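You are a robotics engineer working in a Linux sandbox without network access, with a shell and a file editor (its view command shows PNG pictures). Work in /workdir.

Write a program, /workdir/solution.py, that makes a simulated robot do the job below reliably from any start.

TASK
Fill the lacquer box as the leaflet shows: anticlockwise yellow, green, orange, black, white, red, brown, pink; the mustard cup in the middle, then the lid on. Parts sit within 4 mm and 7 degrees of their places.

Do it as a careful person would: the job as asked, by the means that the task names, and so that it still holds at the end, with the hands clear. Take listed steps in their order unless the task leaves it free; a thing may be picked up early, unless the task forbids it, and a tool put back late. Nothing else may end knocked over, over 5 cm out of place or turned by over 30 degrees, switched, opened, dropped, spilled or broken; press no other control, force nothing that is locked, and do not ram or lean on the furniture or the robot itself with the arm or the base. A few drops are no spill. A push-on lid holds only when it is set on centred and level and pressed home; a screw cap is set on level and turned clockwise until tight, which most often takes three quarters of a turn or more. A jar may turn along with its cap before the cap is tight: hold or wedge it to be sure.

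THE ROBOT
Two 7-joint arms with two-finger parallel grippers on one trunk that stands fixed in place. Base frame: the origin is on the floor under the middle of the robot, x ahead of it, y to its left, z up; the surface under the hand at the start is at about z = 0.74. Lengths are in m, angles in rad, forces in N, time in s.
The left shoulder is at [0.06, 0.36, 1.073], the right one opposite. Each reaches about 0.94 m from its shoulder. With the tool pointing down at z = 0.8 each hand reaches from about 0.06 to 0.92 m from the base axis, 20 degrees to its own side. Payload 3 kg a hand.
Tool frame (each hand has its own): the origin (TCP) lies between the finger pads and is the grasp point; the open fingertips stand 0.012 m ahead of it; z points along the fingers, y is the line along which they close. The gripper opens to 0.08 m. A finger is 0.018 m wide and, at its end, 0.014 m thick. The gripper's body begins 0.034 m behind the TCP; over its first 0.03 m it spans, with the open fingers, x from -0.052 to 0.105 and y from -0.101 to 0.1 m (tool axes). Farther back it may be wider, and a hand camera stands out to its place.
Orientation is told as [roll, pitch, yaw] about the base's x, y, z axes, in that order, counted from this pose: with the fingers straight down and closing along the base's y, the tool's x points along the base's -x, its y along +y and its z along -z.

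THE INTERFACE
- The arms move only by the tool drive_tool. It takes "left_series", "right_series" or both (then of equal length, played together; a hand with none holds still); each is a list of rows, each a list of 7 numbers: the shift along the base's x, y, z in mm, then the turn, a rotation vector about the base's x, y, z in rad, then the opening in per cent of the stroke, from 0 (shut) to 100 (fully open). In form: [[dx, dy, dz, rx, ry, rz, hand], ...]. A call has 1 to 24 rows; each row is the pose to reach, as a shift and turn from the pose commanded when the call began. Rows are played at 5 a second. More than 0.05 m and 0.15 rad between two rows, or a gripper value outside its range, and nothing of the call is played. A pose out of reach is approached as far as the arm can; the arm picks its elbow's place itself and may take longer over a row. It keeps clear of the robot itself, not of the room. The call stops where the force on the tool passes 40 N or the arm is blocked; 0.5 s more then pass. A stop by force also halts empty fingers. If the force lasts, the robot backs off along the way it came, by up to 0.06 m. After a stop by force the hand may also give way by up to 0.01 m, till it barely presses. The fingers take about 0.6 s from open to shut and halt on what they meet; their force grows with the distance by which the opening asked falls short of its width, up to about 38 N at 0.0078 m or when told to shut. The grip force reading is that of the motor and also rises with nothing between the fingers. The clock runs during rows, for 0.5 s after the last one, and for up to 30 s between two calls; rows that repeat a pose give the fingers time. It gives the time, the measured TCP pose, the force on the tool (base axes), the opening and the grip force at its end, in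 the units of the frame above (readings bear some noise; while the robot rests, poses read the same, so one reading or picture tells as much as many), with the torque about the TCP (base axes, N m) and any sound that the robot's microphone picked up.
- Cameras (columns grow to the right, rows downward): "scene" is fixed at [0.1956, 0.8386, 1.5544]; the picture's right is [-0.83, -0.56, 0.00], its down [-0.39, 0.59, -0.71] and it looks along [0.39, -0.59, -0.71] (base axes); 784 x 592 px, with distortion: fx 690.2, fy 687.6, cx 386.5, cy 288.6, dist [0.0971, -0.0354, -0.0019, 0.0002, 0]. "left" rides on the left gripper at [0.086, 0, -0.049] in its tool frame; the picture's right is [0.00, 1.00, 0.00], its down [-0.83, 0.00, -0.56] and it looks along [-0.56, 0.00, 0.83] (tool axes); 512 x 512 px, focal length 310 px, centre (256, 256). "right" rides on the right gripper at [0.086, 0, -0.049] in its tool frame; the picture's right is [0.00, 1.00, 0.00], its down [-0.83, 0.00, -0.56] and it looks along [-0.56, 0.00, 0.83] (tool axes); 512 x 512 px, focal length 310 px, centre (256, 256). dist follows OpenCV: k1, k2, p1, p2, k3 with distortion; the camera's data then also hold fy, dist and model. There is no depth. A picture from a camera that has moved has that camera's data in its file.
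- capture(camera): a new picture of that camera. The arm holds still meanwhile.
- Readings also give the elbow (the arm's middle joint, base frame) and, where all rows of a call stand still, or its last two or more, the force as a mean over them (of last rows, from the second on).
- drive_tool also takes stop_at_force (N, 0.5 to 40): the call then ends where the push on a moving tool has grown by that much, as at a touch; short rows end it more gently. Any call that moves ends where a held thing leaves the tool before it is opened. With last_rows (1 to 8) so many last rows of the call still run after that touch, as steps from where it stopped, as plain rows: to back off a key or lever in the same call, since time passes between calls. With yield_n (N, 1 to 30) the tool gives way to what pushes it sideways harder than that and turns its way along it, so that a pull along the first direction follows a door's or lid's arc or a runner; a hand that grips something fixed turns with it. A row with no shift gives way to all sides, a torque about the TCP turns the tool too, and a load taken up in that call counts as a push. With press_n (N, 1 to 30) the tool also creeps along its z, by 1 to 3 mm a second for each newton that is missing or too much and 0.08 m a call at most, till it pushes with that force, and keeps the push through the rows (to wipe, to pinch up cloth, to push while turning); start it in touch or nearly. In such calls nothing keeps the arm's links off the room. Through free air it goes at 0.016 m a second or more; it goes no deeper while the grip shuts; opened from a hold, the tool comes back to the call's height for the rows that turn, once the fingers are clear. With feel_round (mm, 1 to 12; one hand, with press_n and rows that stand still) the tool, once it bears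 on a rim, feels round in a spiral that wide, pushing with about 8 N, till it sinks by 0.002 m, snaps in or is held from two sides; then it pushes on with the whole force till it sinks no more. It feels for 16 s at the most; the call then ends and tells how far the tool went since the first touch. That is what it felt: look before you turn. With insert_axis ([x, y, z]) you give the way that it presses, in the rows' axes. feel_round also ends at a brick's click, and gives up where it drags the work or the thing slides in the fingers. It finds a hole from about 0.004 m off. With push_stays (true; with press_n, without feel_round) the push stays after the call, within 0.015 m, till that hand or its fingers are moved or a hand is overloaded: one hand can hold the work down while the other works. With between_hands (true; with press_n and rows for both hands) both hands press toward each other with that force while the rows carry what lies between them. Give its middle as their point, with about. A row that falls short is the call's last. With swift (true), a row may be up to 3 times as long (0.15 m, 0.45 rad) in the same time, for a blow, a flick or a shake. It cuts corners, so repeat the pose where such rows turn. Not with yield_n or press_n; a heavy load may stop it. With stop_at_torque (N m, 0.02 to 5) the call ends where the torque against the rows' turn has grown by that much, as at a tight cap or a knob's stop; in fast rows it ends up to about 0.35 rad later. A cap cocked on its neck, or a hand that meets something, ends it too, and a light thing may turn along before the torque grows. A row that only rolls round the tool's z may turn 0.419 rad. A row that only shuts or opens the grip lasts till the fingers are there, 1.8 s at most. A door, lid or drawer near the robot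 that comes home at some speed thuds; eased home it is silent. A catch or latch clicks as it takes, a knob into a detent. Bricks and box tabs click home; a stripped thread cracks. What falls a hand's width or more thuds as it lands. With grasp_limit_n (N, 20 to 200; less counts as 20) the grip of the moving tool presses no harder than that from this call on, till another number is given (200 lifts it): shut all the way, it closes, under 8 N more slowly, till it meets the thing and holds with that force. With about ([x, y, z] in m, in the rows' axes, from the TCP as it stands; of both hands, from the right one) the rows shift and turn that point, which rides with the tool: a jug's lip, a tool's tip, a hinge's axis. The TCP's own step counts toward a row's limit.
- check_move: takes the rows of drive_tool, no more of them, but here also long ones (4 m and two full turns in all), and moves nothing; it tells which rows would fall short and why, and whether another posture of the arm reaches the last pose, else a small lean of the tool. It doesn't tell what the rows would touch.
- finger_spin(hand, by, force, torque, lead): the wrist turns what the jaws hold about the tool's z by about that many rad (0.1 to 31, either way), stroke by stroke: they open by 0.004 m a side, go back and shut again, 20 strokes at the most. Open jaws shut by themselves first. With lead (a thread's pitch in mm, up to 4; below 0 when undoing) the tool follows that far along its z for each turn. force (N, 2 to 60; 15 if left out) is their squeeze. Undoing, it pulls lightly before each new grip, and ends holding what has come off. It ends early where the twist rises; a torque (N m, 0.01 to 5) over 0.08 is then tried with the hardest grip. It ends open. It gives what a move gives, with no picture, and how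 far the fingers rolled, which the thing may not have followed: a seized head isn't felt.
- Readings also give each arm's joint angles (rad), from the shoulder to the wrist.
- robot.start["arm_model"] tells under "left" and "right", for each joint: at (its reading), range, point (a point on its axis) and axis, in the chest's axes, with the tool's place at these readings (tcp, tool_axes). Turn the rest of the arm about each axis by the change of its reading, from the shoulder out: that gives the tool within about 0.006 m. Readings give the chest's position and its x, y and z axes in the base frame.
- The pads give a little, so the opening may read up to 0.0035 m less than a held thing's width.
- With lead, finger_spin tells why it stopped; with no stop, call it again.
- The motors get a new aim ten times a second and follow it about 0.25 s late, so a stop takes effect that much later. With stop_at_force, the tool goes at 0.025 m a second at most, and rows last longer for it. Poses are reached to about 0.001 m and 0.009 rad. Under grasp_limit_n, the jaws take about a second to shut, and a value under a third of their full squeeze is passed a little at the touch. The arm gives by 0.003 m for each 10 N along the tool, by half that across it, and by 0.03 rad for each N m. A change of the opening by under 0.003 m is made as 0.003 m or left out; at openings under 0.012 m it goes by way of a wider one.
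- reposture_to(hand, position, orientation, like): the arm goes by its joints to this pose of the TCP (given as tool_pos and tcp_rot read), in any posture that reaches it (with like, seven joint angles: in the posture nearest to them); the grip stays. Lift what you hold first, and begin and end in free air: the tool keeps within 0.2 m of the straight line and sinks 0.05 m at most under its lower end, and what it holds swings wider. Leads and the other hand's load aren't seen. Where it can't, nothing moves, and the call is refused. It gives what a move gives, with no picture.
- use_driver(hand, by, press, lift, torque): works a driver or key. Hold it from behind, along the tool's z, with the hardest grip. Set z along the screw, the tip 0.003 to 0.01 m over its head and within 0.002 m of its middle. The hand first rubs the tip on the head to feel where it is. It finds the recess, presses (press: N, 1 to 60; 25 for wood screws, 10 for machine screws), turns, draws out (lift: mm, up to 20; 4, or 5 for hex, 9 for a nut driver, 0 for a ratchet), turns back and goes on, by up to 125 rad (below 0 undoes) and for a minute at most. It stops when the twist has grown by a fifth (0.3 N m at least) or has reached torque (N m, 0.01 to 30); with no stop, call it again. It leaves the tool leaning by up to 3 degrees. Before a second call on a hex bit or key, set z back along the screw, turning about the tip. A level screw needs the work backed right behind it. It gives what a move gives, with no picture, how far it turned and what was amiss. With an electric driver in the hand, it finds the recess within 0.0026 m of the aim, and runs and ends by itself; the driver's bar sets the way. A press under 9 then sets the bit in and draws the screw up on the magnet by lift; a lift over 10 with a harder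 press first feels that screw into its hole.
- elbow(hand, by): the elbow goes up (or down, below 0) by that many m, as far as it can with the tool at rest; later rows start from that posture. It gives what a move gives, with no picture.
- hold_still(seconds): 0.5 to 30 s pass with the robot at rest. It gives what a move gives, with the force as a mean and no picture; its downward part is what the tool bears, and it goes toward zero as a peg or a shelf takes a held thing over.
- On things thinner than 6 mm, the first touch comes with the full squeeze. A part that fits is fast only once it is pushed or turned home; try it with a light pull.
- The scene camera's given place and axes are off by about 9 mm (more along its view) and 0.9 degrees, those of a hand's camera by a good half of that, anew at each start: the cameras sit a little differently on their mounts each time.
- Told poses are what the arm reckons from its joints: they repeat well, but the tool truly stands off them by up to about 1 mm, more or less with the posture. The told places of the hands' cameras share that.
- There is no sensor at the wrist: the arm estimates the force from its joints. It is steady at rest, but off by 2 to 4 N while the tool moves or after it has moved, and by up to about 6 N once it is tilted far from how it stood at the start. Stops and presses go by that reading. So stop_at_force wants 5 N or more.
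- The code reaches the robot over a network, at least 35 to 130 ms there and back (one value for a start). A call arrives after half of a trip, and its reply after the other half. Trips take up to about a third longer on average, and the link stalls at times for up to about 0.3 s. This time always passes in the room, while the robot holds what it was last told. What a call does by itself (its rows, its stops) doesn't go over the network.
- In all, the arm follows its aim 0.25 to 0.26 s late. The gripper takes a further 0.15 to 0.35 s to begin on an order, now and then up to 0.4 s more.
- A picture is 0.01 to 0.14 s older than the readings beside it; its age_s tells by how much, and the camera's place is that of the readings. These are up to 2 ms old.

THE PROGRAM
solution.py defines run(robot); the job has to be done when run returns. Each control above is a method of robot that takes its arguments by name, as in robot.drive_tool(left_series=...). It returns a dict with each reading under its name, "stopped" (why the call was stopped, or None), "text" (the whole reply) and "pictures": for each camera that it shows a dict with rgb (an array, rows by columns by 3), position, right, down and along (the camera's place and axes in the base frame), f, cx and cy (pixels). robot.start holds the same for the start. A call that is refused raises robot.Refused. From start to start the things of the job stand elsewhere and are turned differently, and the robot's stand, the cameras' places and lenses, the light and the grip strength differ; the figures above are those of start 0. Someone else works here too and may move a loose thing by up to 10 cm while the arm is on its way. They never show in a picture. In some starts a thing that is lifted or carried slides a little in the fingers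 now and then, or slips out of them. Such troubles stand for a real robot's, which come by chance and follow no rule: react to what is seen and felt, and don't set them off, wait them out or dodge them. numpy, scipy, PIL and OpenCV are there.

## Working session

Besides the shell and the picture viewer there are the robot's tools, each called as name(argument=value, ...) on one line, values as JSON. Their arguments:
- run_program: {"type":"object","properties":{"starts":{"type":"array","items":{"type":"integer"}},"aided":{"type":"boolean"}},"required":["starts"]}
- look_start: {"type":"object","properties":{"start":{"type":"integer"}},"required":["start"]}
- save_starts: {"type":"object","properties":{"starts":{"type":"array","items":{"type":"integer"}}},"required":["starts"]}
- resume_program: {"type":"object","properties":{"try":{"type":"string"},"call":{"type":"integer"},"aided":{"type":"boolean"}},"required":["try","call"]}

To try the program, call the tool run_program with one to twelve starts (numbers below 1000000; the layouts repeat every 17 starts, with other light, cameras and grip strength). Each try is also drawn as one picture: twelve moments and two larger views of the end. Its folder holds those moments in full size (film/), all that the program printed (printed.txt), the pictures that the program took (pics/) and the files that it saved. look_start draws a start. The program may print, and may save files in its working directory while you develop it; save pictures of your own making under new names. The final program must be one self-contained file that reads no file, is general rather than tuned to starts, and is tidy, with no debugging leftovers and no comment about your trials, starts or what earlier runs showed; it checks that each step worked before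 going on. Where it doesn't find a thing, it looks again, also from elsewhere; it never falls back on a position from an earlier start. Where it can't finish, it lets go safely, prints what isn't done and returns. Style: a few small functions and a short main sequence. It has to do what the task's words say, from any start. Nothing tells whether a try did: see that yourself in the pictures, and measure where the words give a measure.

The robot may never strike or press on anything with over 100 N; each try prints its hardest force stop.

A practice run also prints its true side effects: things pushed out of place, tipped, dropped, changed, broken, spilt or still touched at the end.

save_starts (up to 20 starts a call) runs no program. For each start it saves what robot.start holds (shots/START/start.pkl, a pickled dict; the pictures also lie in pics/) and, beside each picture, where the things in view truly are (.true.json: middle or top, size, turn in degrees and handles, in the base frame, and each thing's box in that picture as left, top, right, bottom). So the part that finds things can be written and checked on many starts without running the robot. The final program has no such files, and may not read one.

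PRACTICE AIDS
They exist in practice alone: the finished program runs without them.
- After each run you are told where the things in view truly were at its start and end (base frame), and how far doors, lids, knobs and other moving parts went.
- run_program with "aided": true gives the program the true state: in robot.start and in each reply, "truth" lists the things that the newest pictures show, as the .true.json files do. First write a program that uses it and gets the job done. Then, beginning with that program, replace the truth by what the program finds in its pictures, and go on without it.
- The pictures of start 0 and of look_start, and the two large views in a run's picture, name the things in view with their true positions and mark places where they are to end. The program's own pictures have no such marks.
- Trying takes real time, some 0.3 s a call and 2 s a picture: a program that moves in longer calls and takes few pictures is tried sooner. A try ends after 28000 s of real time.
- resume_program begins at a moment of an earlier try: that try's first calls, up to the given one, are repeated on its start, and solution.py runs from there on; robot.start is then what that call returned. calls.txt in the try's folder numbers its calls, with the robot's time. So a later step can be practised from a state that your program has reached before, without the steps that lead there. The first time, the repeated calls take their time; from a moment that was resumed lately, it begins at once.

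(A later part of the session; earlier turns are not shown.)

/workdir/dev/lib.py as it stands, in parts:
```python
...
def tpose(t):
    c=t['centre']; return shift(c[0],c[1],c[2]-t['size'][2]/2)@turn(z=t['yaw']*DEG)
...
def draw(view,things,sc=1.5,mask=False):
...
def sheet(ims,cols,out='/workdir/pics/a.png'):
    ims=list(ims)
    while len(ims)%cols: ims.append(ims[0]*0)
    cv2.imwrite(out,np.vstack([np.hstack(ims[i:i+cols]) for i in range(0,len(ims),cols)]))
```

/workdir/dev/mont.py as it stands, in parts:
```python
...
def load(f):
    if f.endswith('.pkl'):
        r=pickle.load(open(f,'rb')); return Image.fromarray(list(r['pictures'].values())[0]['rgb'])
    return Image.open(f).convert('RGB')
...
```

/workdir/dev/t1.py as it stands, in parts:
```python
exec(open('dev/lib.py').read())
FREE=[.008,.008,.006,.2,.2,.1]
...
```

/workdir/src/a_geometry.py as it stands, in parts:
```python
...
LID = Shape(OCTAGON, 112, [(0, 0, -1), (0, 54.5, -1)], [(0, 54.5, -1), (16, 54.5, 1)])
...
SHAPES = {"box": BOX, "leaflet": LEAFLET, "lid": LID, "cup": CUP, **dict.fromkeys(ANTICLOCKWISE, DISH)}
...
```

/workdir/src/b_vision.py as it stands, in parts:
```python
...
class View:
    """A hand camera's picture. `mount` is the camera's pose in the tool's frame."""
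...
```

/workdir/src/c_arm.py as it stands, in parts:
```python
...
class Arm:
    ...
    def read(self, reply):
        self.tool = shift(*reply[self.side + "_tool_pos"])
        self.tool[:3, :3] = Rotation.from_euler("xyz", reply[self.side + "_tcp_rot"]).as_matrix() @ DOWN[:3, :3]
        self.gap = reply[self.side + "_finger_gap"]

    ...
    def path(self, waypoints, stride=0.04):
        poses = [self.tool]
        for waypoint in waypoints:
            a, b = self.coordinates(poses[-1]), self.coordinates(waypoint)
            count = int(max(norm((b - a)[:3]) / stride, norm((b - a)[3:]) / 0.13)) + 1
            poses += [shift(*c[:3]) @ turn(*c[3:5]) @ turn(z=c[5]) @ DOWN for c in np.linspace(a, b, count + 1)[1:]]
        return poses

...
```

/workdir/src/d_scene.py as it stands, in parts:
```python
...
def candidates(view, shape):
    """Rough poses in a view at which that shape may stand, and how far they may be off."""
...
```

```bash
cd /workdir; cut -c1-210 runs/006_start0/log.txt | head -150
```

```text
[7 11s] mount_from_fingers [ 3.1 -1.5  4.3] [-0.44  0.02 -0.11] 0.89
[13 20s] mount_from_fingers [-4.6  2.   2.3] [-0.09 -0.23  0.2 ] 0.93
[15 24s]  v4 discover box(656.4,274.8,747.6 y0.0 t0.2)err(1.3,-0.2,-1.4 y0.0 t0) left: []
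[19 34s] mount_from_box [-4.6  2.6  2. ] [ 0.34 -0.24  0.22] 0.96 (655.2,274.7,749.0 y0.0 t0.0) err(0.2,-0.3,-0.0 y0.0 t0)
[21 37s]  v7 discover leaflet(963.4,243.6,842.7 y0.3 t59.6) left: []
[23 40s]  v8 discover cup(655.1,89.9,749.9 y-0.3 t0.4)err(0.1,0.1,0.9 y0.0 t0) black(772.2,89.6,748.4 y0.1 t0.4)err(0.2,-0.3,-0.6 y0.1 t0) left: ['brown', 'green', 'lid', 'orange', 'pink', 'red', 'white', 'yell
[25 44s]  v9 discover left: ['brown', 'green', 'lid', 'orange', 'pink', 'red', 'white', 'yellow']
[28 52s]  v10 discover yellow(674.4,18.1,749.0 y-174.3 t0.3)err(0.3,-0.9,-0.0 y-0.3 t0) green(772.0,-118.6,748.3 y20.6 t0.5)err(0.9,-0.6,-0.7 y-0.4 t0) pink(772.7,2.6,748.4 y0.1 t0.7)err(0.6,-0.5,-0.6 y0.1 t0) 
[30 56s]  v11 discover brown(538.6,-84.4,748.4 y0.1 t0.5)err(0.5,-0.4,-0.6 y0.1 t0) orange(521.9,10.7,749.1 y-14.1 t0.5)err(-0.0,-0.3,0.1 y-0.1 t0) white(538.7,90.0,748.4 y-0.2 t1.5)err(0.4,-0.1,-0.6 y-0.2 t0) 
[32 60s]  v12 discover left: ['lid']
[35 66s]  v13 discover left: ['lid']
[38 72s]  v14 discover left: ['lid']
[40 76s]  v15 discover left: ['lid']
[42 78s]  v16 discover left: ['lid']
[45 85s]  v17 discover lid(617.5,540.0,748.2 y15.8 t0.2)err(0.6,0.1,-0.8 y-0.2 t0) left: []
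[45 85s] PLAN yellow left cost 3.0 grip (-5.6,2.1,30.0 y160.0 t0.0) open 0.08 spot (395.2,160.0,740.0 y-180.0 t0.0)
[47 94s]   v18 refresh yellow True q1.00 v1.00 (674.4,18.7,748.7 y-174.5 t0.9) err(0.3,-0.1,-0.3 y-0.5 t0) 
[47 94s]   v18 refresh black True q1.00 v0.82 (772.1,90.2,748.5 y0.1 t0.2) err(0.1,0.2,-0.5 y0.1 t0) 
[47 94s]   v18 refresh pink True q0.99 v1.00 (771.0,3.3,749.2 y0.1 t0.4) err(-0.9,0.3,0.2 y0.1 t0) 
[47 94s]   v18 refresh cup True q0.96 v0.91 (655.1,89.8,749.0 y0.7 t0.1) err(0.0,-0.2,-0.0 y-0.0 t0) 
[49 95s]   v19 refresh yellow True q1.00 v1.00 (674.6,18.9,748.4 y-174.5 t0.9) err(0.5,0.1,-0.6 y-0.5 t0) 
[49 95s]   v19 refresh black False q1.00 v0.48 (774.7,90.7,747.3 y-0.1 t0.4) err(2.6,0.7,-1.7 y-0.1 t0) 
[49 95s]   v19 refresh pink True q0.97 v1.00 (772.6,3.1,748.2 y-0.1 t0.5) err(0.7,0.2,-0.8 y-0.1 t0) 
[49 95s]   v19 refresh cup True q0.90 v0.48 (655.1,89.9,748.6 y3.0 t0.2) err(0.1,-0.0,-0.4 y0.0 t0) 
[50 99s]   move left True {'stride': 0.003, 'stop_at_force': 8} off (-0.3,-0.3,-0.1 y-0.3 t0.4) F [-0.4, -0.1, -0.1]
[52 101s]   v20 held yellow q0.96 v0.77 gap 0.061 change (0.3,1.5,-0.3 y14.3 t0.4) at (674.3,18.1,748.1 y179.7 t0.8) err(1.1,0.3,-0.9 y-0.3 t0)
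[54 104s]   v21 held yellow q0.89 v0.76 gap 0.061 change (-0.1,0.2,-0.1 y-0.6 t0.7) at (395.2,159.3,810.8 y179.1 t0.3) err(1.2,0.4,-1.2 y-0.9 t1)
[56 111s]   move left True {'stride': 0.003, 'stop_at_force': 8} off (-0.2,-0.5,0.2 y-0.0 t0.4) F [-1.1, -0.2, 0.4]
[57 111s]   v22 held yellow q0.97 v0.75 gap 0.0607 change (-0.1,0.1,0.0 y0.1 t0.4) at (395.7,159.6,739.3 y-179.9 t0.6) err(0.6,0.8,-0.7 y-0.9 t0)
[60 114s]   v23 refresh yellow True q1.00 v1.00 (394.7,159.8,739.4 y-179.4 t0.6) err(-0.4,0.9,-0.6 y-0.4 t0) 
[60 114s] PLAN yellow left cost 0.0 grip (0.0,0.0,30.0 y180.0 t0.0) open 0.07200000000000001 spot False
[62 116s]   v24 refresh yellow True q1.00 v1.00 (394.7,160.2,739.5 y-179.4 t0.2) err(-0.3,1.2,-0.5 y-0.4 t0) 
[64 118s]   v25 refresh yellow False q0.75 v1.00 (397.1,161.6,734.6 y-179.4 t1.1) err(2.2,2.9,-5.4 y-0.4 t0) 
[64 118s] EVENT take failed yellow
[66 120s]  v26 discover yellow(394.0,159.8,740.5 y-179.4 t1.1)err(-0.7,0.8,0.5 y-0.4 t0) left: []
[66 120s] PLAN yellow left cost 0.0 grip (0.0,0.0,30.0 y180.0 t0.0) open 0.07200000000000001 spot False
[68 122s]   v27 refresh yellow True q1.00 v1.00 (394.8,160.0,739.4 y-179.4 t0.2) err(-0.2,1.0,-0.6 y-0.4 t0) 
[70 124s]   v28 refresh yellow True q0.92 v1.00 (394.7,160.3,739.5 y-179.2 t0.1) err(-0.3,1.2,-0.5 y-0.2 t0) 
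[71 128s]   move left True {'stride': 0.003, 'stop_at_force': 8} off (0.2,-0.6,-0.3 y0.1 t0.2) F [0.2, -0.7, 1.8]
[73 129s]   v29 held yellow q0.96 v0.67 gap 0.0547 change (0.4,0.1,0.6 y-0.1 t0.3) at (394.7,160.5,739.6 y-179.3 t0.0) err(-0.3,0.5,-0.4 y-0.3 t0)
[75 133s]   v30 held yellow q0.87 v0.70 gap 0.0547 change (-0.1,0.1,-0.1 y-0.3 t0.6) at (582.9,275.2,810.5 y-90.6 t0.7) err(-0.2,0.0,-0.5 y-0.6 t0)
[75 133s]   v30 refresh box True q0.98 v0.50 (655.1,275.3,748.5 y0.0 t0.1) err(0.1,0.3,-0.5 y0.0 t0) 
[76 138s]   move left True {'stride': 0.003, 'stop_at_force': 8} off (-1.2,0.9,0.5 y0.1 t0.2) F [0.6, 0.6, -0.3]
[77 138s]   v31 held yellow q0.72 v0.74 gap 0.0547 change (-3.3,-0.8,-0.3 y2.9 t5.1) at (581.4,277.9,758.8 y-86.9 t5.4) err(-0.1,5.3,-1.2 y3.1 t1)
[80 142s]   v32 refresh yellow True q0.82 v0.91 (580.3,273.3,759.7 y-88.2 t8.4) err(-0.6,1.2,0.6 y1.8 t0) 
[80 142s] PLAN yellow left cost 0.8 grip (0.0,0.0,30.0 y180.0 t6.0) open 0.07200000000000001 spot False
[82 144s]   v33 refresh yellow True q1.00 v0.91 (582.1,273.8,760.0 y-89.5 t0.5) err(0.2,-0.1,1.0 y0.5 t0) 
[84 145s]   v34 refresh yellow True q0.98 v0.91 (582.4,274.3,758.9 y-89.4 t0.2) err(0.4,0.3,-0.1 y0.6 t0) 
[85 149s]   move left True {'stride': 0.003, 'stop_at_force': 8} off (-0.3,0.0,-0.2 y-0.5 t0.2) F [0.6, -1.1, -1.5]
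[87 151s]   v35 held yellow q0.81 v0.62 gap 0.0547 change (-6.7,1.1,-2.1 y-2.4 t2.1) at (584.1,281.4,756.3 y-92.2 t2.2) err(0.9,8.0,-2.7 y-2.2 t0)
[89 153s]   v36 held yellow q0.70 v0.69 gap 0.0547 change (11.2,-1.4,1.6 y1.6 t4.6) at (581.2,264.7,812.8 y-88.4 t4.9) err(-0.6,-2.3,-1.2 y-1.4 t2)
[89 153s]   v36 refresh box True q0.94 v0.51 (655.4,275.3,748.4 y-0.0 t0.2) err(0.4,0.3,-0.6 y-0.0 t0) 
[90 158s]   call left stopped: stopped in row 21 (left hand): the force on the tool changed by as much as was asked; the commanded pose now lies on the row's line, as far along as the tool got | ["left joints a
[90 158s]   move left False {'stride': 0.003, 'stop_at_force': 8} off (-1.9,1.1,2.7 y0.0 t0.1) F [-1.3, -0.3, -0.9]
[91 158s]   v37 held yellow q0.78 v0.61 gap 0.0547 change (7.9,1.8,0.3 y9.2 t5.3) at (584.3,265.6,761.2 y-80.8 t5.4) err(1.1,-9.3,-0.9 y8.2 t7)
[94 162s]   v38 refresh yellow True q0.80 v0.91 (585.9,261.7,761.4 y-88.6 t6.3) err(0.6,-13.2,2.3 y1.4 t0) 
[94 162s] PLAN yellow left cost 0.0 grip (0.0,0.0,30.0 y180.0 t0.0) open 0.07200000000000001 spot False
[96 164s]   v39 refresh yellow True q0.80 v0.91 (589.4,264.8,763.5 y-88.9 t13.7) err(2.0,-10.3,4.0 y1.1 t0) 
[96 164s] PLAN yellow left cost 0.5 grip (0.0,0.0,30.0 y180.0 t0.0) open 0.063 spot False
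[98 166s]   v40 refresh yellow True q1.00 v0.91 (583.2,275.1,760.6 y-89.9 t0.6) err(-0.7,-0.7,1.6 y0.1 t0) 
[100 168s]   v41 refresh yellow True q0.97 v0.91 (584.3,275.4,759.1 y-90.0 t0.3) err(0.2,-0.6,0.1 y0.0 t0) 
[101 172s]   move left True {'stride': 0.003, 'stop_at_force': 8} off (-0.4,-0.3,-0.1 y-0.0 t0.2) F [0.4, 1.3, 0.8]
[103 174s]   v42 held yellow q0.75 v0.65 gap 0.0547 change (-5.7,-1.2,-2.5 y0.5 t1.3) at (583.5,281.9,756.3 y-89.4 t1.4) err(-1.8,7.1,-2.7 y0.6 t0)
[105 176s]   v43 held yellow q0.85 v0.70 gap 0.0547 change (4.4,1.0,1.4 y-1.4 t1.6) at (583.4,270.4,812.9 y-91.3 t1.7) err(-0.6,1.0,-1.1 y-0.3 t1)
[105 176s]   v43 refresh box True q0.98 v0.52 (656.2,276.4,748.6 y-0.1 t0.2) err(0.3,0.4,-0.4 y-0.1 t0) 
[106 181s]   move left True {'stride': 0.003, 'stop_at_force': 8} off (-0.3,-0.0,-0.1 y-0.4 t0.2) F [-1.2, 1.5, -0.5]
[107 181s]   v44 held yellow q0.74 v0.72 gap 0.0547 change (-1.5,-0.3,-0.0 y2.2 t3.2) at (583.5,278.6,758.5 y-88.3 t3.2) err(-0.1,4.4,-1.5 y1.7 t1)
[110 184s]   v45 refresh yellow True q0.82 v0.91 (582.8,275.1,759.2 y-88.7 t8.1) err(-1.1,1.9,0.1 y1.3 t0) 
[110 184s] PLAN yellow left cost 0.8 grip (0.0,0.0,30.0 y180.0 t6.0) open 0.07200000000000001 spot False
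[112 187s]   v46 refresh yellow True q1.00 v0.91 (584.5,275.1,759.6 y-90.0 t0.5) err(-0.4,0.2,0.6 y0.0 t0) 
[114 188s]   v47 refresh yellow True q0.96 v0.91 (585.0,275.6,758.8 y-90.1 t0.2) err(-0.1,0.6,-0.2 y-0.1 t0) 
[115 192s]   move left True {'stride': 0.003, 'stop_at_force': 8} off (-0.8,0.5,0.5 y-0.3 t0.5) F [-0.3, 1.1, -0.4]
[117 193s]   v48 held yellow q0.78 v0.76 gap 0.0547 change (-7.5,0.8,-2.6 y-3.0 t2.7) at (586.1,282.8,756.6 y-93.2 t2.7) err(1.0,7.5,-2.4 y-3.2 t0)
[119 195s] EVENT v49 not held yellow gap 0.0547 q0.67 v0.69
[119 195s] EVENT carry failed yellow
[122 199s]   v50 refresh yellow False q0.64 v0.91 (585.8,277.4,750.4 y-89.9 t4.6) err(3.6,9.6,-16.7 y4.1 t11) 
[124 203s]  v51 discover yellow(584.9,267.2,770.4 y-94.1 t13.1)err(0.6,0.7,3.0 y-0.1 t11) left: []
[124 203s] PLAN yellow left cost 0.0 grip (0.0,0.0,30.0 y180.0 t0.0) open 0.07200000000000001 spot False
[126 208s]   v52 refresh yellow True q0.91 v1.00 (582.6,266.3,767.8 y-94.0 t11.4) err(-0.5,0.0,0.5 y0.0 t11) 
[128 209s]   v53 refresh yellow True q0.91 v1.00 (582.7,266.8,767.2 y-93.8 t11.2) err(-0.3,0.6,-0.1 y0.2 t11) 
[129 213s]   move left True {'stride': 0.003, 'stop_at_force': 8} off (-0.2,-0.3,0.6 y0.1 t0.3) F [0.1, 0.9, -1.3]
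[131 215s]   v54 held yellow q0.85 v0.69 gap 0.0547 change (-0.7,-0.2,-1.5 y-0.9 t1.0) at (583.3,267.6,766.1 y-94.4 t11.1) err(0.0,1.2,-1.2 y-0.4 t11)
[133 217s]   v55 held yellow q0.83 v0.71 gap 0.0547 change (-0.1,-0.0,-0.1 y-0.1 t0.3) at (583.8,275.8,810.3 y-90.2 t0.3) err(-0.2,0.9,-1.7 y-0.2 t1)
[133 217s]   v55 refresh box True q0.96 v0.51 (656.2,276.3,748.5 y-0.1 t0.2) err(0.3,0.3,-0.5 y-0.1 t0) 
[134 222s]   move left True {'stride': 0.003, 'stop_at_force': 8} off (-0.1,0.7,0.7 y-0.2 t0.2) F [0.1, -1.3, -1.2]
[135 222s]   v56 held yellow q0.72 v0.69 gap 0.0547 change (-2.8,-0.7,-1.4 y-1.0 t1.9) at (582.7,279.9,757.9 y-91.2 t1.9) err(-1.6,4.5,-2.1 y-1.2 t1)
[138 226s]   v57 refresh yellow True q0.99 v0.91 (583.8,274.6,760.4 y-89.6 t0.4) err(-0.2,-0.3,1.4 y0.4 t0) 
[138 226s] DONE yellow (1.9,0.2,0.7 y0.6 t0.5)
[138 226s] PLAN orange left cost 0.5 grip (0.0,0.0,30.0 y0.0 t0.0) open 0.063 spot False
[140 231s]   v58 refresh orange True q1.00 v1.00 (522.0,11.4,748.6 y-14.2 t0.3) err(0.0,0.4,-0.4 y-0.2 t0) 
[140 231s]   v58 refresh white True q0.99 v1.00 (538.3,90.8,748.1 y0.1 t0.7) err(0.2,0.7,-0.9 y0.1 t0) 
[140 231s]   v58 refresh brown True q1.00 v1.00 (538.5,-83.8,748.3 y0.0 t0.2) err(0.4,0.3,-0.7 y0.0 t0) 
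[142 232s]   v59 refresh orange True q1.00 v1.00 (522.2,11.3,748.7 y-14.3 t0.5) err(0.2,0.4,-0.3 y-0.3 t0) 
[142 232s]   v59 refresh white True q0.96 v0.60 (539.1,91.0,747.7 y-0.1 t0.7) err(0.9,0.9,-1.3 y-0.1 t0) 
[142 232s]   v59 refresh brown True q1.00 v0.48 (536.6,-83.1,748.9 y-1.9 t1.7) err(-1.0,1.0,-0.2 y-1.9 t0) 
[143 236s]   move left True {'stride': 0.003, 'stop_at_force': 8} off (0.1,-0.9,0.0 y0.0 t0.3) F [1.4, 0.6, 1.0]
[145 237s]   v60 held orange q0.94 v0.69 gap 0.0547 change (-0.1,0.1,-0.5 y0.2 t0.5) at (522.6,11.5,748.6 y-14.0 t0.2) err(0.5,0.5,-0.4 y-0.0 t0)
[147 240s]   v61 held orange q0.88 v0.69 gap 0.0547 change (0.2,-0.1,-0.1 y-0.0 t0.2) at (655.8,204.1,809.8 y0.2 t0.2) err(0.8,0.1,-1.2 y0.2 t0)
[147 240s]   v61 refresh box True q1.00 v0.41 (656.4,276.4,748.7 y-0.1 t0.1) err(0.5,0.4,-0.3 y-0.1 t0) 
[148 245s]   move left True {'stride': 0.003, 'stop_at_force': 8} off (-0.8,-1.3,0.2 y-0.3 t0.3) F [1.3, 0.8, 0.0]
[149 245s]   v62 held orange q0.92 v0.77 gap 0.0547 change (4.4,-0.5,-2.3 y1.4 t3.0) at (660.5,202.8,756.3 y1.1 t3.1) err(4.9,-0.8,-2.7 y1.1 t0)
[152 249s]   v63 refresh orange True q1.00 v0.91 (655.4,203.7,759.2 y-0.3 t0.1) err(-0.6,0.6,0.2 y-0.3 t0) 
[152 249s] DONE orange (-1.0,-0.1,-0.5 y-0.2 t0.2)
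[152 249s] PLAN white left cost 0.0 grip (0.0,0.0,30.0 y0.0 t0.0) open 0.07200000000000001 spot False
[154 252s]   v64 refresh white True q0.99 v1.00 (538.2,90.2,748.7 y0.1 t0.3) err(0.1,0.2,-0.3 y0.1 t0) 
[154 252s]   v64 refresh cup True q0.95 v1.00 (654.9,90.4,748.4 y3.3 t0.1) err(-0.1,0.4,-0.6 y0.0 t0) 
[156 253s]   v65 refresh white True q0.98 v1.00 (538.2,90.9,748.4 y0.1 t0.1) err(0.2,0.9,-0.6 y0.1 t0) 
[156 253s]   v65 refresh cup True q0.95 v0.90 (654.1,91.0,748.5 y2.8 t0.1) err(-0.9,1.0,-0.5 y-0.0 t0) 
[157 257s]   move left True {'stride': 0.003, 'stop_at_force': 8} off (-0.1,-0.7,0.3 y-0.2 t0.2) F [0.5, 0.8, -0.5]
[159 258s]   v66 held white q0.93 v0.67 gap 0.0547 change (0.1,-0.1,-0.4 y0.2 t0.4) at (538.7,90.8,748.3 y0.5 t0.4) err(0.6,0.7,-0.7 y0.5 t0)
[161 263s]   v67 held white q0.87 v0.76 gap 0.0547 change (0.0,0.1,0.1 y0.3 t0.4) at (728.6,276.2,810.5 y89.8 t0.6) err(0.7,1.1,-0.5 y0.8 t0)
[161 263s]   v67 refresh box True q0.92 v0.41 (656.3,276.1,748.6 y-0.1 t0.0) err(0.3,0.1,-0.4 y-0.1 t0) 
[162 268s]   move left True {'stride': 0.003, 'stop_at_force': 8} off (-0.2,0.5,0.1 y0.3 t0.2) F [-1.2, 0.7, -1.0]
[163 268s]   v68 held white q0.81 v0.76 gap 0.0547 change (4.0,-0.5,-2.1 y0.9 t2.6) at (729.4,280.5,756.5 y91.2 t2.7) err(1.8,3.9,-2.5 y1.2 t1)
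[166 272s]   v69 refresh white True q0.87 v0.91 (725.5,284.2,753.0 y93.3 t15.9) err(0.3,6.2,-6.5 y3.3 t0) 
[166 272s] PLAN white None
[166 272s] PLAN orange left cost 0.0 grip (0.0,0.0,30.0 y0.0 t0.0) open 0.07200000000000001 spot (396.3,240.0,740.0 y0.0 t0.0)
[168 279s]   v70 refresh orange True q1.00 v0.91 (655.3,203.6,759.6 y-0.3 t0.0) err(-0.7,0.5,0.6 y-0.3 t0) 
[168 279s]   v70 refresh white True q0.93 v0.76 (730.2,279.5,753.2 y90.9 t3.3) err(3.0,4.3,-5.8 y0.9 t0) 
[168 279s]   v70 refresh cup True q1.00 v0.71 (655.2,90.3,749.2 y3.2 t0.3) err(0.2,0.4,0.2 y0.0 t0) 
[170 280s]   v71 refresh orange True q1.00 v0.91 (655.6,203.5,759.2 y-0.4 t0.1) err(-0.4,0.5,0.2 y-0.4 t0) 
[170 280s]   v71 refresh white True q0.90 v0.31 (731.0,280.6,754.7 y94.5 t4.1) err(3.9,5.2,-4.4 y4.5 t0) 
[170 280s]   v71 refresh cup True q0.97 v0.35 (654.8,90.7,749.5 y4.2 t0.3) err(-0.1,0.8,0.5 y-0.0 t0) 
[171 284s]   move left True {'stride': 0.003, 'stop_at_force': 8} off (0.2,-0.9,-0.1 y-0.3 t0.2) F [0.5, 2.2, -0.3]
[173 286s]   v72 held orange q0.83 v0.71 gap 0.0547 change (5.0,-0.7,-3.4 y1.7 t3.8) at (661.4,202.7,755.8 y1.1 t3.7) err(4.6,-0.9,-3.2 y2.1 t0)
[175 289s]   v73 held orange q0.95 v0.66 gap 0.0547 change (-4.4,0.7,2.5 y-1.1 t3.0) at (391.4,240.6,813.0 y-0.8 t3.2) err(1.0,0.1,-1.1 y0.2 t4)
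[177 296s]   move left True {'stride': 0.003, 'stop_at_force': 8} off (0.0,-0.8,0.6 y-0.3 t0.2) F [1.2, 0.8, -0.8]
[178 296s]   v74 held orange q0.94 v0.66 gap 0.0547 change (-0.4,0.0,0.2 y-0.2 t0.3) at (396.4,239.9,739.9 y-0.3 t0.5) err(0.5,1.0,-1.1 y0.7 t1)
[181 300s]   v75 refresh orange True q1.00 v1.00 (396.0,239.9,739.3 y-0.7 t0.2) err(-0.0,0.9,-0.7 y0.3 t0) 
[181 300s] PLAN white left cost 0.3 grip (0.0,0.0,30.0 y180.0 t0.0) open 0.08 spot False
[183 304s]   v76 refresh white True q0.87 v0.93 (729.0,287.4,759.2 y92.9 t16.0) err(1.1,8.3,-0.4 y2.9 t0) 
[185 306s]   v77 refresh white False q0.79 v0.92 (730.5,287.6,759.0 y95.1 t18.2) err(1.5,8.1,-0.7 y5.1 t0) 
[185 306s] EVENT take failed white
[187 310s]  v78 discover white(727.7,275.5,763.2 y89.7 t0.8)err(-0.2,0.7,4.2 y-0.3 t0) left: []
[187 310s] DONE white (-0.5,1.2,3.7 y-0.2 t0.7)
[187 310s] PLAN brown left cost 0.0 grip (0.0,0.0,30.0 y0.0 t0.0) open 0.07200000000000001 spot False
[189 314s]   v79 refresh brown True q1.00 v1.00 (538.1,-83.9,748.6 y-0.0 t0.3) err(0.1,0.2,-0.4 y-0.0 t0) 
[189 314s]   v79 refresh red True q0.98 v0.66 (637.5,-153.3,746.3 y70.4 t10.1) err(1.5,0.0,-1.0 y0.4 t11) 
[191 316s]   v80 refresh brown True q0.94 v1.00 (538.3,-83.7,748.8 y-0.0 t0.1) err(0.3,0.3,-0.2 y-0.0 t0) 
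[191 316s]   v80 refresh red False q0.99 v0.48 (637.7,-152.6,746.9 y69.5 t10.6) err(1.8,0.7,-0.4 y-0.5 t11) 
[192 319s]   move left True {'stride': 0.003, 'stop_at_force': 8} off (-0.4,-0.2,-0.5 y-0.4 t0.2) F [-1.5, 0.1, -0.3]
[194 321s]   v81 held brown q0.88 v0.69 gap 0.0547 change (0.4,-0.3,-0.7 y0.1 t0.5) at (538.6,-83.6,747.7 y-0.3 t0.4) err(0.7,0.4,-1.3 y-0.3 t0)
[197 329s]   v82 held brown q0.77 v0.67 gap 0.0547 change (-2.5,0.8,2.3 y-1.4 t3.7) at (659.2,347.2,813.5 y178.6 t3.6) err(1.3,0.1,1.4 y-1.4 t0)
[197 329s]   v82 refresh box True q0.97 v0.40 (656.7,275.9,748.9 y-0.0 t0.2) err(0.8,-0.1,-0.1 y-0.0 t0) 
[198 334s]   call left stopped: stopped in row 18 (left hand): the force on the tool changed by as much as was asked; the commanded pose now lies on the row's line, as far along as the tool got | ["left joints 
[198 334s]   move left False {'stride': 0.003, 'stop_at_force': 8} off (-0.0,0.6,8.4 y-0.1 t0.5) F [4.2, -0.3, -0.1]
[199 334s]   v83 held brown q0.87 v0.64 gap 0.0547 change (1.0,-0.2,-4.9 y-0.3 t0.6) at (657.1,349.0,762.2 y179.6 t0.9) err(0.0,-0.2,1.2 y-1.4 t3)
[202 337s]   v84 refresh brown True q1.00 v0.91 (656.8,348.9,759.6 y-179.3 t0.3) err(0.8,0.0,0.6 y0.7 t0) 
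[202 337s] DONE brown (0.0,-0.4,-0.2 y0.8 t0.3)
[202 337s] PLAN green right cost 0.0 grip (0.0,0.0,30.0 y0.0 t0.0) open 0.07200000000000001 spot (396.7,120.0,740.0 y0.0 t0.0)
```

View /workdir/runs/006_start0/film.png

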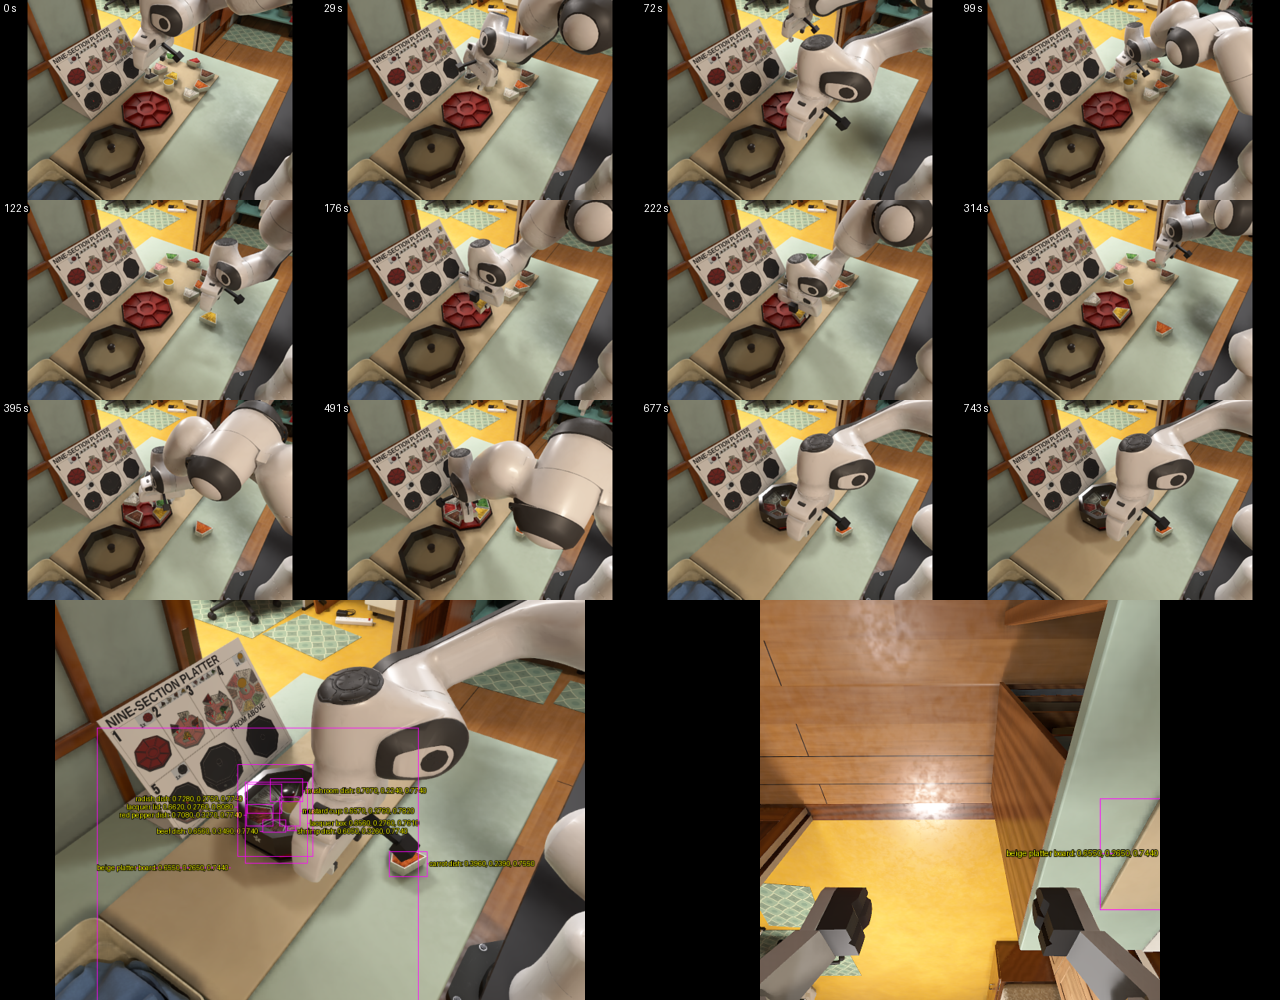

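```bash
cd /workdir; cat >> dev/lib.py <<'E'
def views(run):
    if not os.path.isdir(run): run=sorted(glob.glob(f'/workdir/runs/*_start{run}'))[-1]
    return pickle.load(open(run+'/views.pkl','rb'))
def getview(e):
    p=dict(e['pic']); p['rgb']=cv2.imdecode(p['rgb'],1); return View(p,e['mount'],e['gap'])
E
cat > dev/show.py <<'E'
exec(open('dev/lib.py').read())
# show.py run scale cols v[:fitidx|:t] ...
Vs=views(sys.argv[1]); sc=float(sys.argv[2]); ims=[]
for a in sys.argv[4:]:
    k,*j=a.split(':'); e=Vs[int(k)]; v=getview(e)
    if j==['t']: th=[(SHAPES[n],tpose(t)) for n,t in e['truth'].items() if n!='leaflet']
    elif j==['n']: th=[]
    else: th=[(SHAPES[f[0]],f[4][0]) for f in ([e['fits'][int(j[0])]] if j else e['fits'])]
    im=draw(v,th,sc); cv2.putText(im,a,(4,16),0,.6,(255,0,255),2); ims.append(im)
sheet(ims,int(sys.argv[3]))
E
python3 dev/show.py 0 1.25 3 31 32 35 68 69 82
```

```text
(no output)
```

View /workdir/pics/a.png

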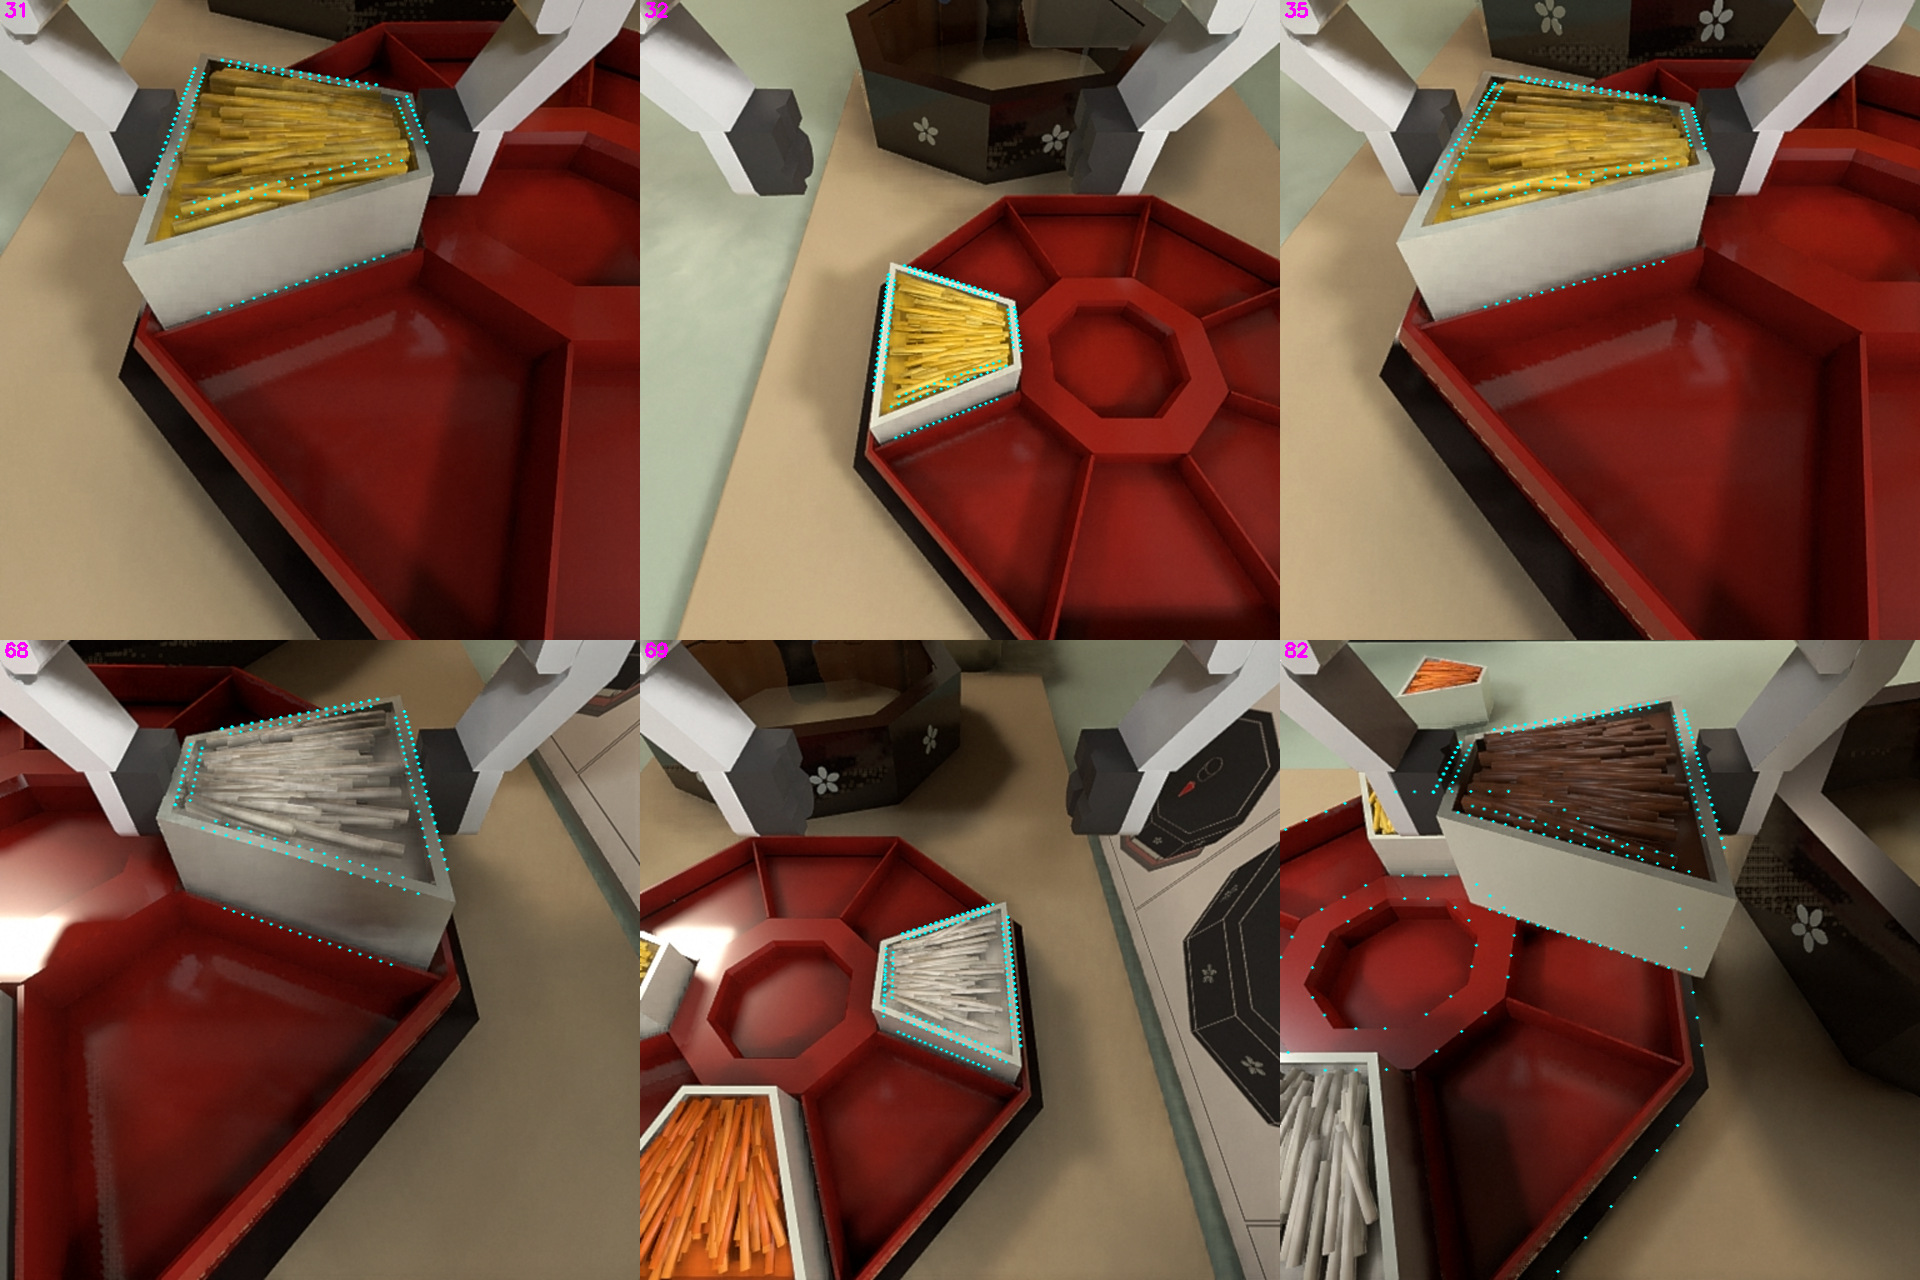

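```bash
cd /workdir; grep -n "DONE pink" runs/006_start0/log.txt; sed -n '/DONE pink/,$p' runs/006_start0/log.txt | cut -c1-190 | head -48; grep -m2 "stopped:" runs/006_start0/log.txt | cut -c150-700
```

```text
226:[298 515s] DONE pink (0.6,0.1,-0.4 y0.4 t0.5)
[298 515s] DONE pink (0.6,0.1,-0.4 y0.4 t0.5)
[298 515s] PLAN cup left cost 0.0 grip (0.0,0.0,46.0 y0.0 t0.0) open 0.07200000000000001 spot False
[300 519s]   v124 refresh cup True q1.00 v1.00 (655.0,90.4,748.2 y4.2 t0.1) err(0.0,0.4,-0.8 y0.0 t0) 
[302 520s]   v125 refresh cup True q0.92 v1.00 (654.9,90.7,748.1 y4.2 t0.1) err(-0.1,0.7,-0.9 y0.0 t0) 
[303 524s]   move left True {'stride': 0.003, 'stop_at_force': 8} off (-0.2,-0.3,0.5 y-0.0 t0.1) F [-0.6, -0.9, 0.2]
[305 526s]   v126 held cup q0.76 v0.81 gap 0.0533 change (-0.0,-0.0,-1.3 y0.0 t0.8) at (655.4,90.7,747.2 y4.1 t0.6) err(0.6,0.6,-1.8 y-0.0 t0)
[307 529s]   v127 held cup q0.88 v0.73 gap 0.053 change (-0.7,0.0,1.1 y-0.0 t0.4) at (655.3,276.9,811.8 y0.3 t0.5) err(-0.8,0.8,-0.2 y-0.0 t1)
[307 529s]   v127 refresh box True q0.93 v0.29 (656.0,276.8,748.7 y-0.2 t0.1) err(-0.0,0.8,-0.3 y-0.2 t0) 
[308 534s]   move left True {'stride': 0.003, 'stop_at_force': 8} off (0.0,-0.6,0.0 y-0.2 t0.1) F [0.3, 0.8, -1.8]
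[309 534s]   v128 held cup q0.79 v0.80 gap 0.053 change (0.3,-0.0,-0.2 y0.0 t0.1) at (656.7,276.3,758.7 y-0.2 t0.1) err(-0.4,0.3,-0.3 y0.0 t0)
[312 538s]   v129 refresh cup True q1.00 v0.84 (655.5,276.3,759.6 y-1.6 t0.6) err(-1.3,0.4,0.6 y0.0 t0) 
[312 538s] DONE cup (-0.5,-0.4,-0.1 y-1.4 t0.7)
[312 538s] PLAN lid left cost 0.0 grip (0.0,0.0,70.0 y0.0 t0.0) open 0.06 spot False
[314 540s]   v130 refresh lid True q0.91 v0.88 (617.2,540.4,748.3 y15.9 t0.3) err(0.4,0.5,-0.7 y-0.1 t0) 
[316 542s]   v131 refresh lid True q0.81 v0.37 (616.9,540.5,748.4 y15.9 t0.4) err(0.1,0.6,-0.6 y-0.1 t0) 
[317 546s]   move left True {'stride': 0.003, 'stop_at_force': 8} off (-0.3,-1.5,0.6 y0.2 t0.4) F [-1.3, 1.2, -2.8]
[319 547s]   v132 held lid q0.77 v0.24 gap 0.0276 change (-9.5,-19.4,-4.3 y8.8 t5.2) at (614.0,518.5,745.1 y25.0 t5.0) err(-5.6,-23.5,-4.1 y9.0 t0)
[321 550s]   v133 held lid q0.70 v0.12 gap 0.0276 change (19.8,12.6,-11.4 y-4.4 t8.2) at (676.3,289.8,811.9 y-4.4 t8.4) err(-3.1,-4.8,-10.5 y6.6 t4)
[323 558s]   call left stopped: stopped in row 4 (left hand): the force on the tool changed by as much as was asked; the commanded pose now lies on the row's line, as far along as the tool g
[323 558s]   move left False {'stride': 0.003, 'stop_at_force': 8} off (-1.7,-1.0,11.1 y-0.0 t0.2) F [0.2, 0.8, -1.7]
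[324 558s]   v134 held lid q0.66 v0.26 gap 0.0276 change (-0.8,1.9,1.0 y-5.4 t4.6) at (656.3,278.5,770.8 y-5.5 t4.6) err(-4.8,-1.4,-9.3 y1.5 t6)
[326 559s]   v135 held lid q0.61 v0.28 gap 0.0276 change (-1.8,1.7,-0.2 y-0.9 t1.4) at (652.4,278.8,823.5 y-1.2 t1.0) err(-6.2,1.2,-9.5 y0.8 t2)
[328 566s]   move left True {'stride': 0.003, 'stop_at_force': 8} off (-0.5,-1.3,1.2 y-0.2 t0.4) F [1.7, -0.1, 0.2]
[329 566s]   v136 held lid q0.73 v0.28 gap 0.0276 change (1.7,0.5,0.3 y0.6 t2.5) at (658.3,277.3,759.9 y0.2 t2.4) err(-2.3,0.5,-9.1 y1.2 t4)
[332 569s]   v137 refresh lid True q0.75 v0.92 (659.5,276.7,767.7 y-1.4 t3.8) err(0.0,0.3,-1.3 y-0.4 t4) 
[332 569s] PLAN lid left cost 0.0 grip (0.0,0.0,70.0 y0.0 t0.0) open 0.06 spot False
[334 572s]   v138 refresh lid True q0.71 v0.89 (659.4,276.9,767.8 y-1.4 t3.9) err(0.0,0.4,-1.3 y-0.4 t4) 
[336 573s]   v139 refresh lid False q0.55 v0.41 (662.5,278.9,768.6 y-2.0 t5.0) err(3.9,3.3,-0.6 y-1.0 t4) 
[336 573s] EVENT take failed lid
[338 575s]  v140 discover left: ['lid']
[340 577s]  v141 discover left: ['lid']
[342 580s]  v142 discover left: ['lid']
[345 587s]  v143 discover left: ['lid']
[347 589s]  v144 discover left: ['lid']
[349 592s]  v145 discover left: ['lid']
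[352 598s]  v146 discover left: ['lid']
[355 605s]  v147 discover left: ['lid']
[357 608s]  v148 discover left: ['lid']
[359 611s]  v149 discover left: ['lid']
[362 618s]  v150 discover left: ['lid']
[365 624s]  v151 discover left: ['lid']
[368 630s]  v152 discover left: ['lid']
[370 633s]  v153 discover left: ['lid']
[372 635s]  v154 discover left: ['lid']
[375 642s]  v155 discover left: ['lid']
[377 645s]  v156 discover left: ['lid']
[379 648s]  v157 discover left: ['lid']
[382 654s]  v158 discover left: ['lid']
he row's line, as far along as the tool got | ["left joints allow a turn about the tool's z of: [6.109, -0.873]", "stopped in row 21 (left hand): the force on the tool changed by as much as was asked; the commanded pose now lies on the row's line, as far along as the tool got"] F [-1.3, -0.3, -0.9]
the row's line, as far along as the tool got | ["left joints allow a turn about the tool's z of: [1.047, -5.76]", "stopped in row 18 (left hand): the force on the tool changed by as much as was asked; the commanded pose now lies on the row's line, as far along as the tool got"] F [4.2, -0.3, -0.1]
```

```bash
cd /workdir; python3 dev/show.py 0 1 4 131:t 132:t 133:n 134:n 136:n 137 140:n 9:n 127 128 129 7; python3 - <<'E'
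exec(open('dev/lib.py').read())
Vs=views('0'); v=getview(Vs[9])
print([(round(float(s),2),p[:3,3].round(3)) for s,p in candidates(v,LID)]); print([(f[0],f[4][1:]) for f in Vs[9]['fits'] if f[0]=='lid'])
v=getview(Vs[140]); print([(round(float(s),2),p[:3,3].round(3)) for s,p in candidates(v,LID)])
E
```

```text
[(0.4, array([0.618, 0.54 , 0.749])), (0.29, array([0.628, 0.512, 0.749]))]
[]
[(0.62, array([0.652, 0.277, 0.749])), (0.21, array([0.716, 0.315, 0.749]))]
```

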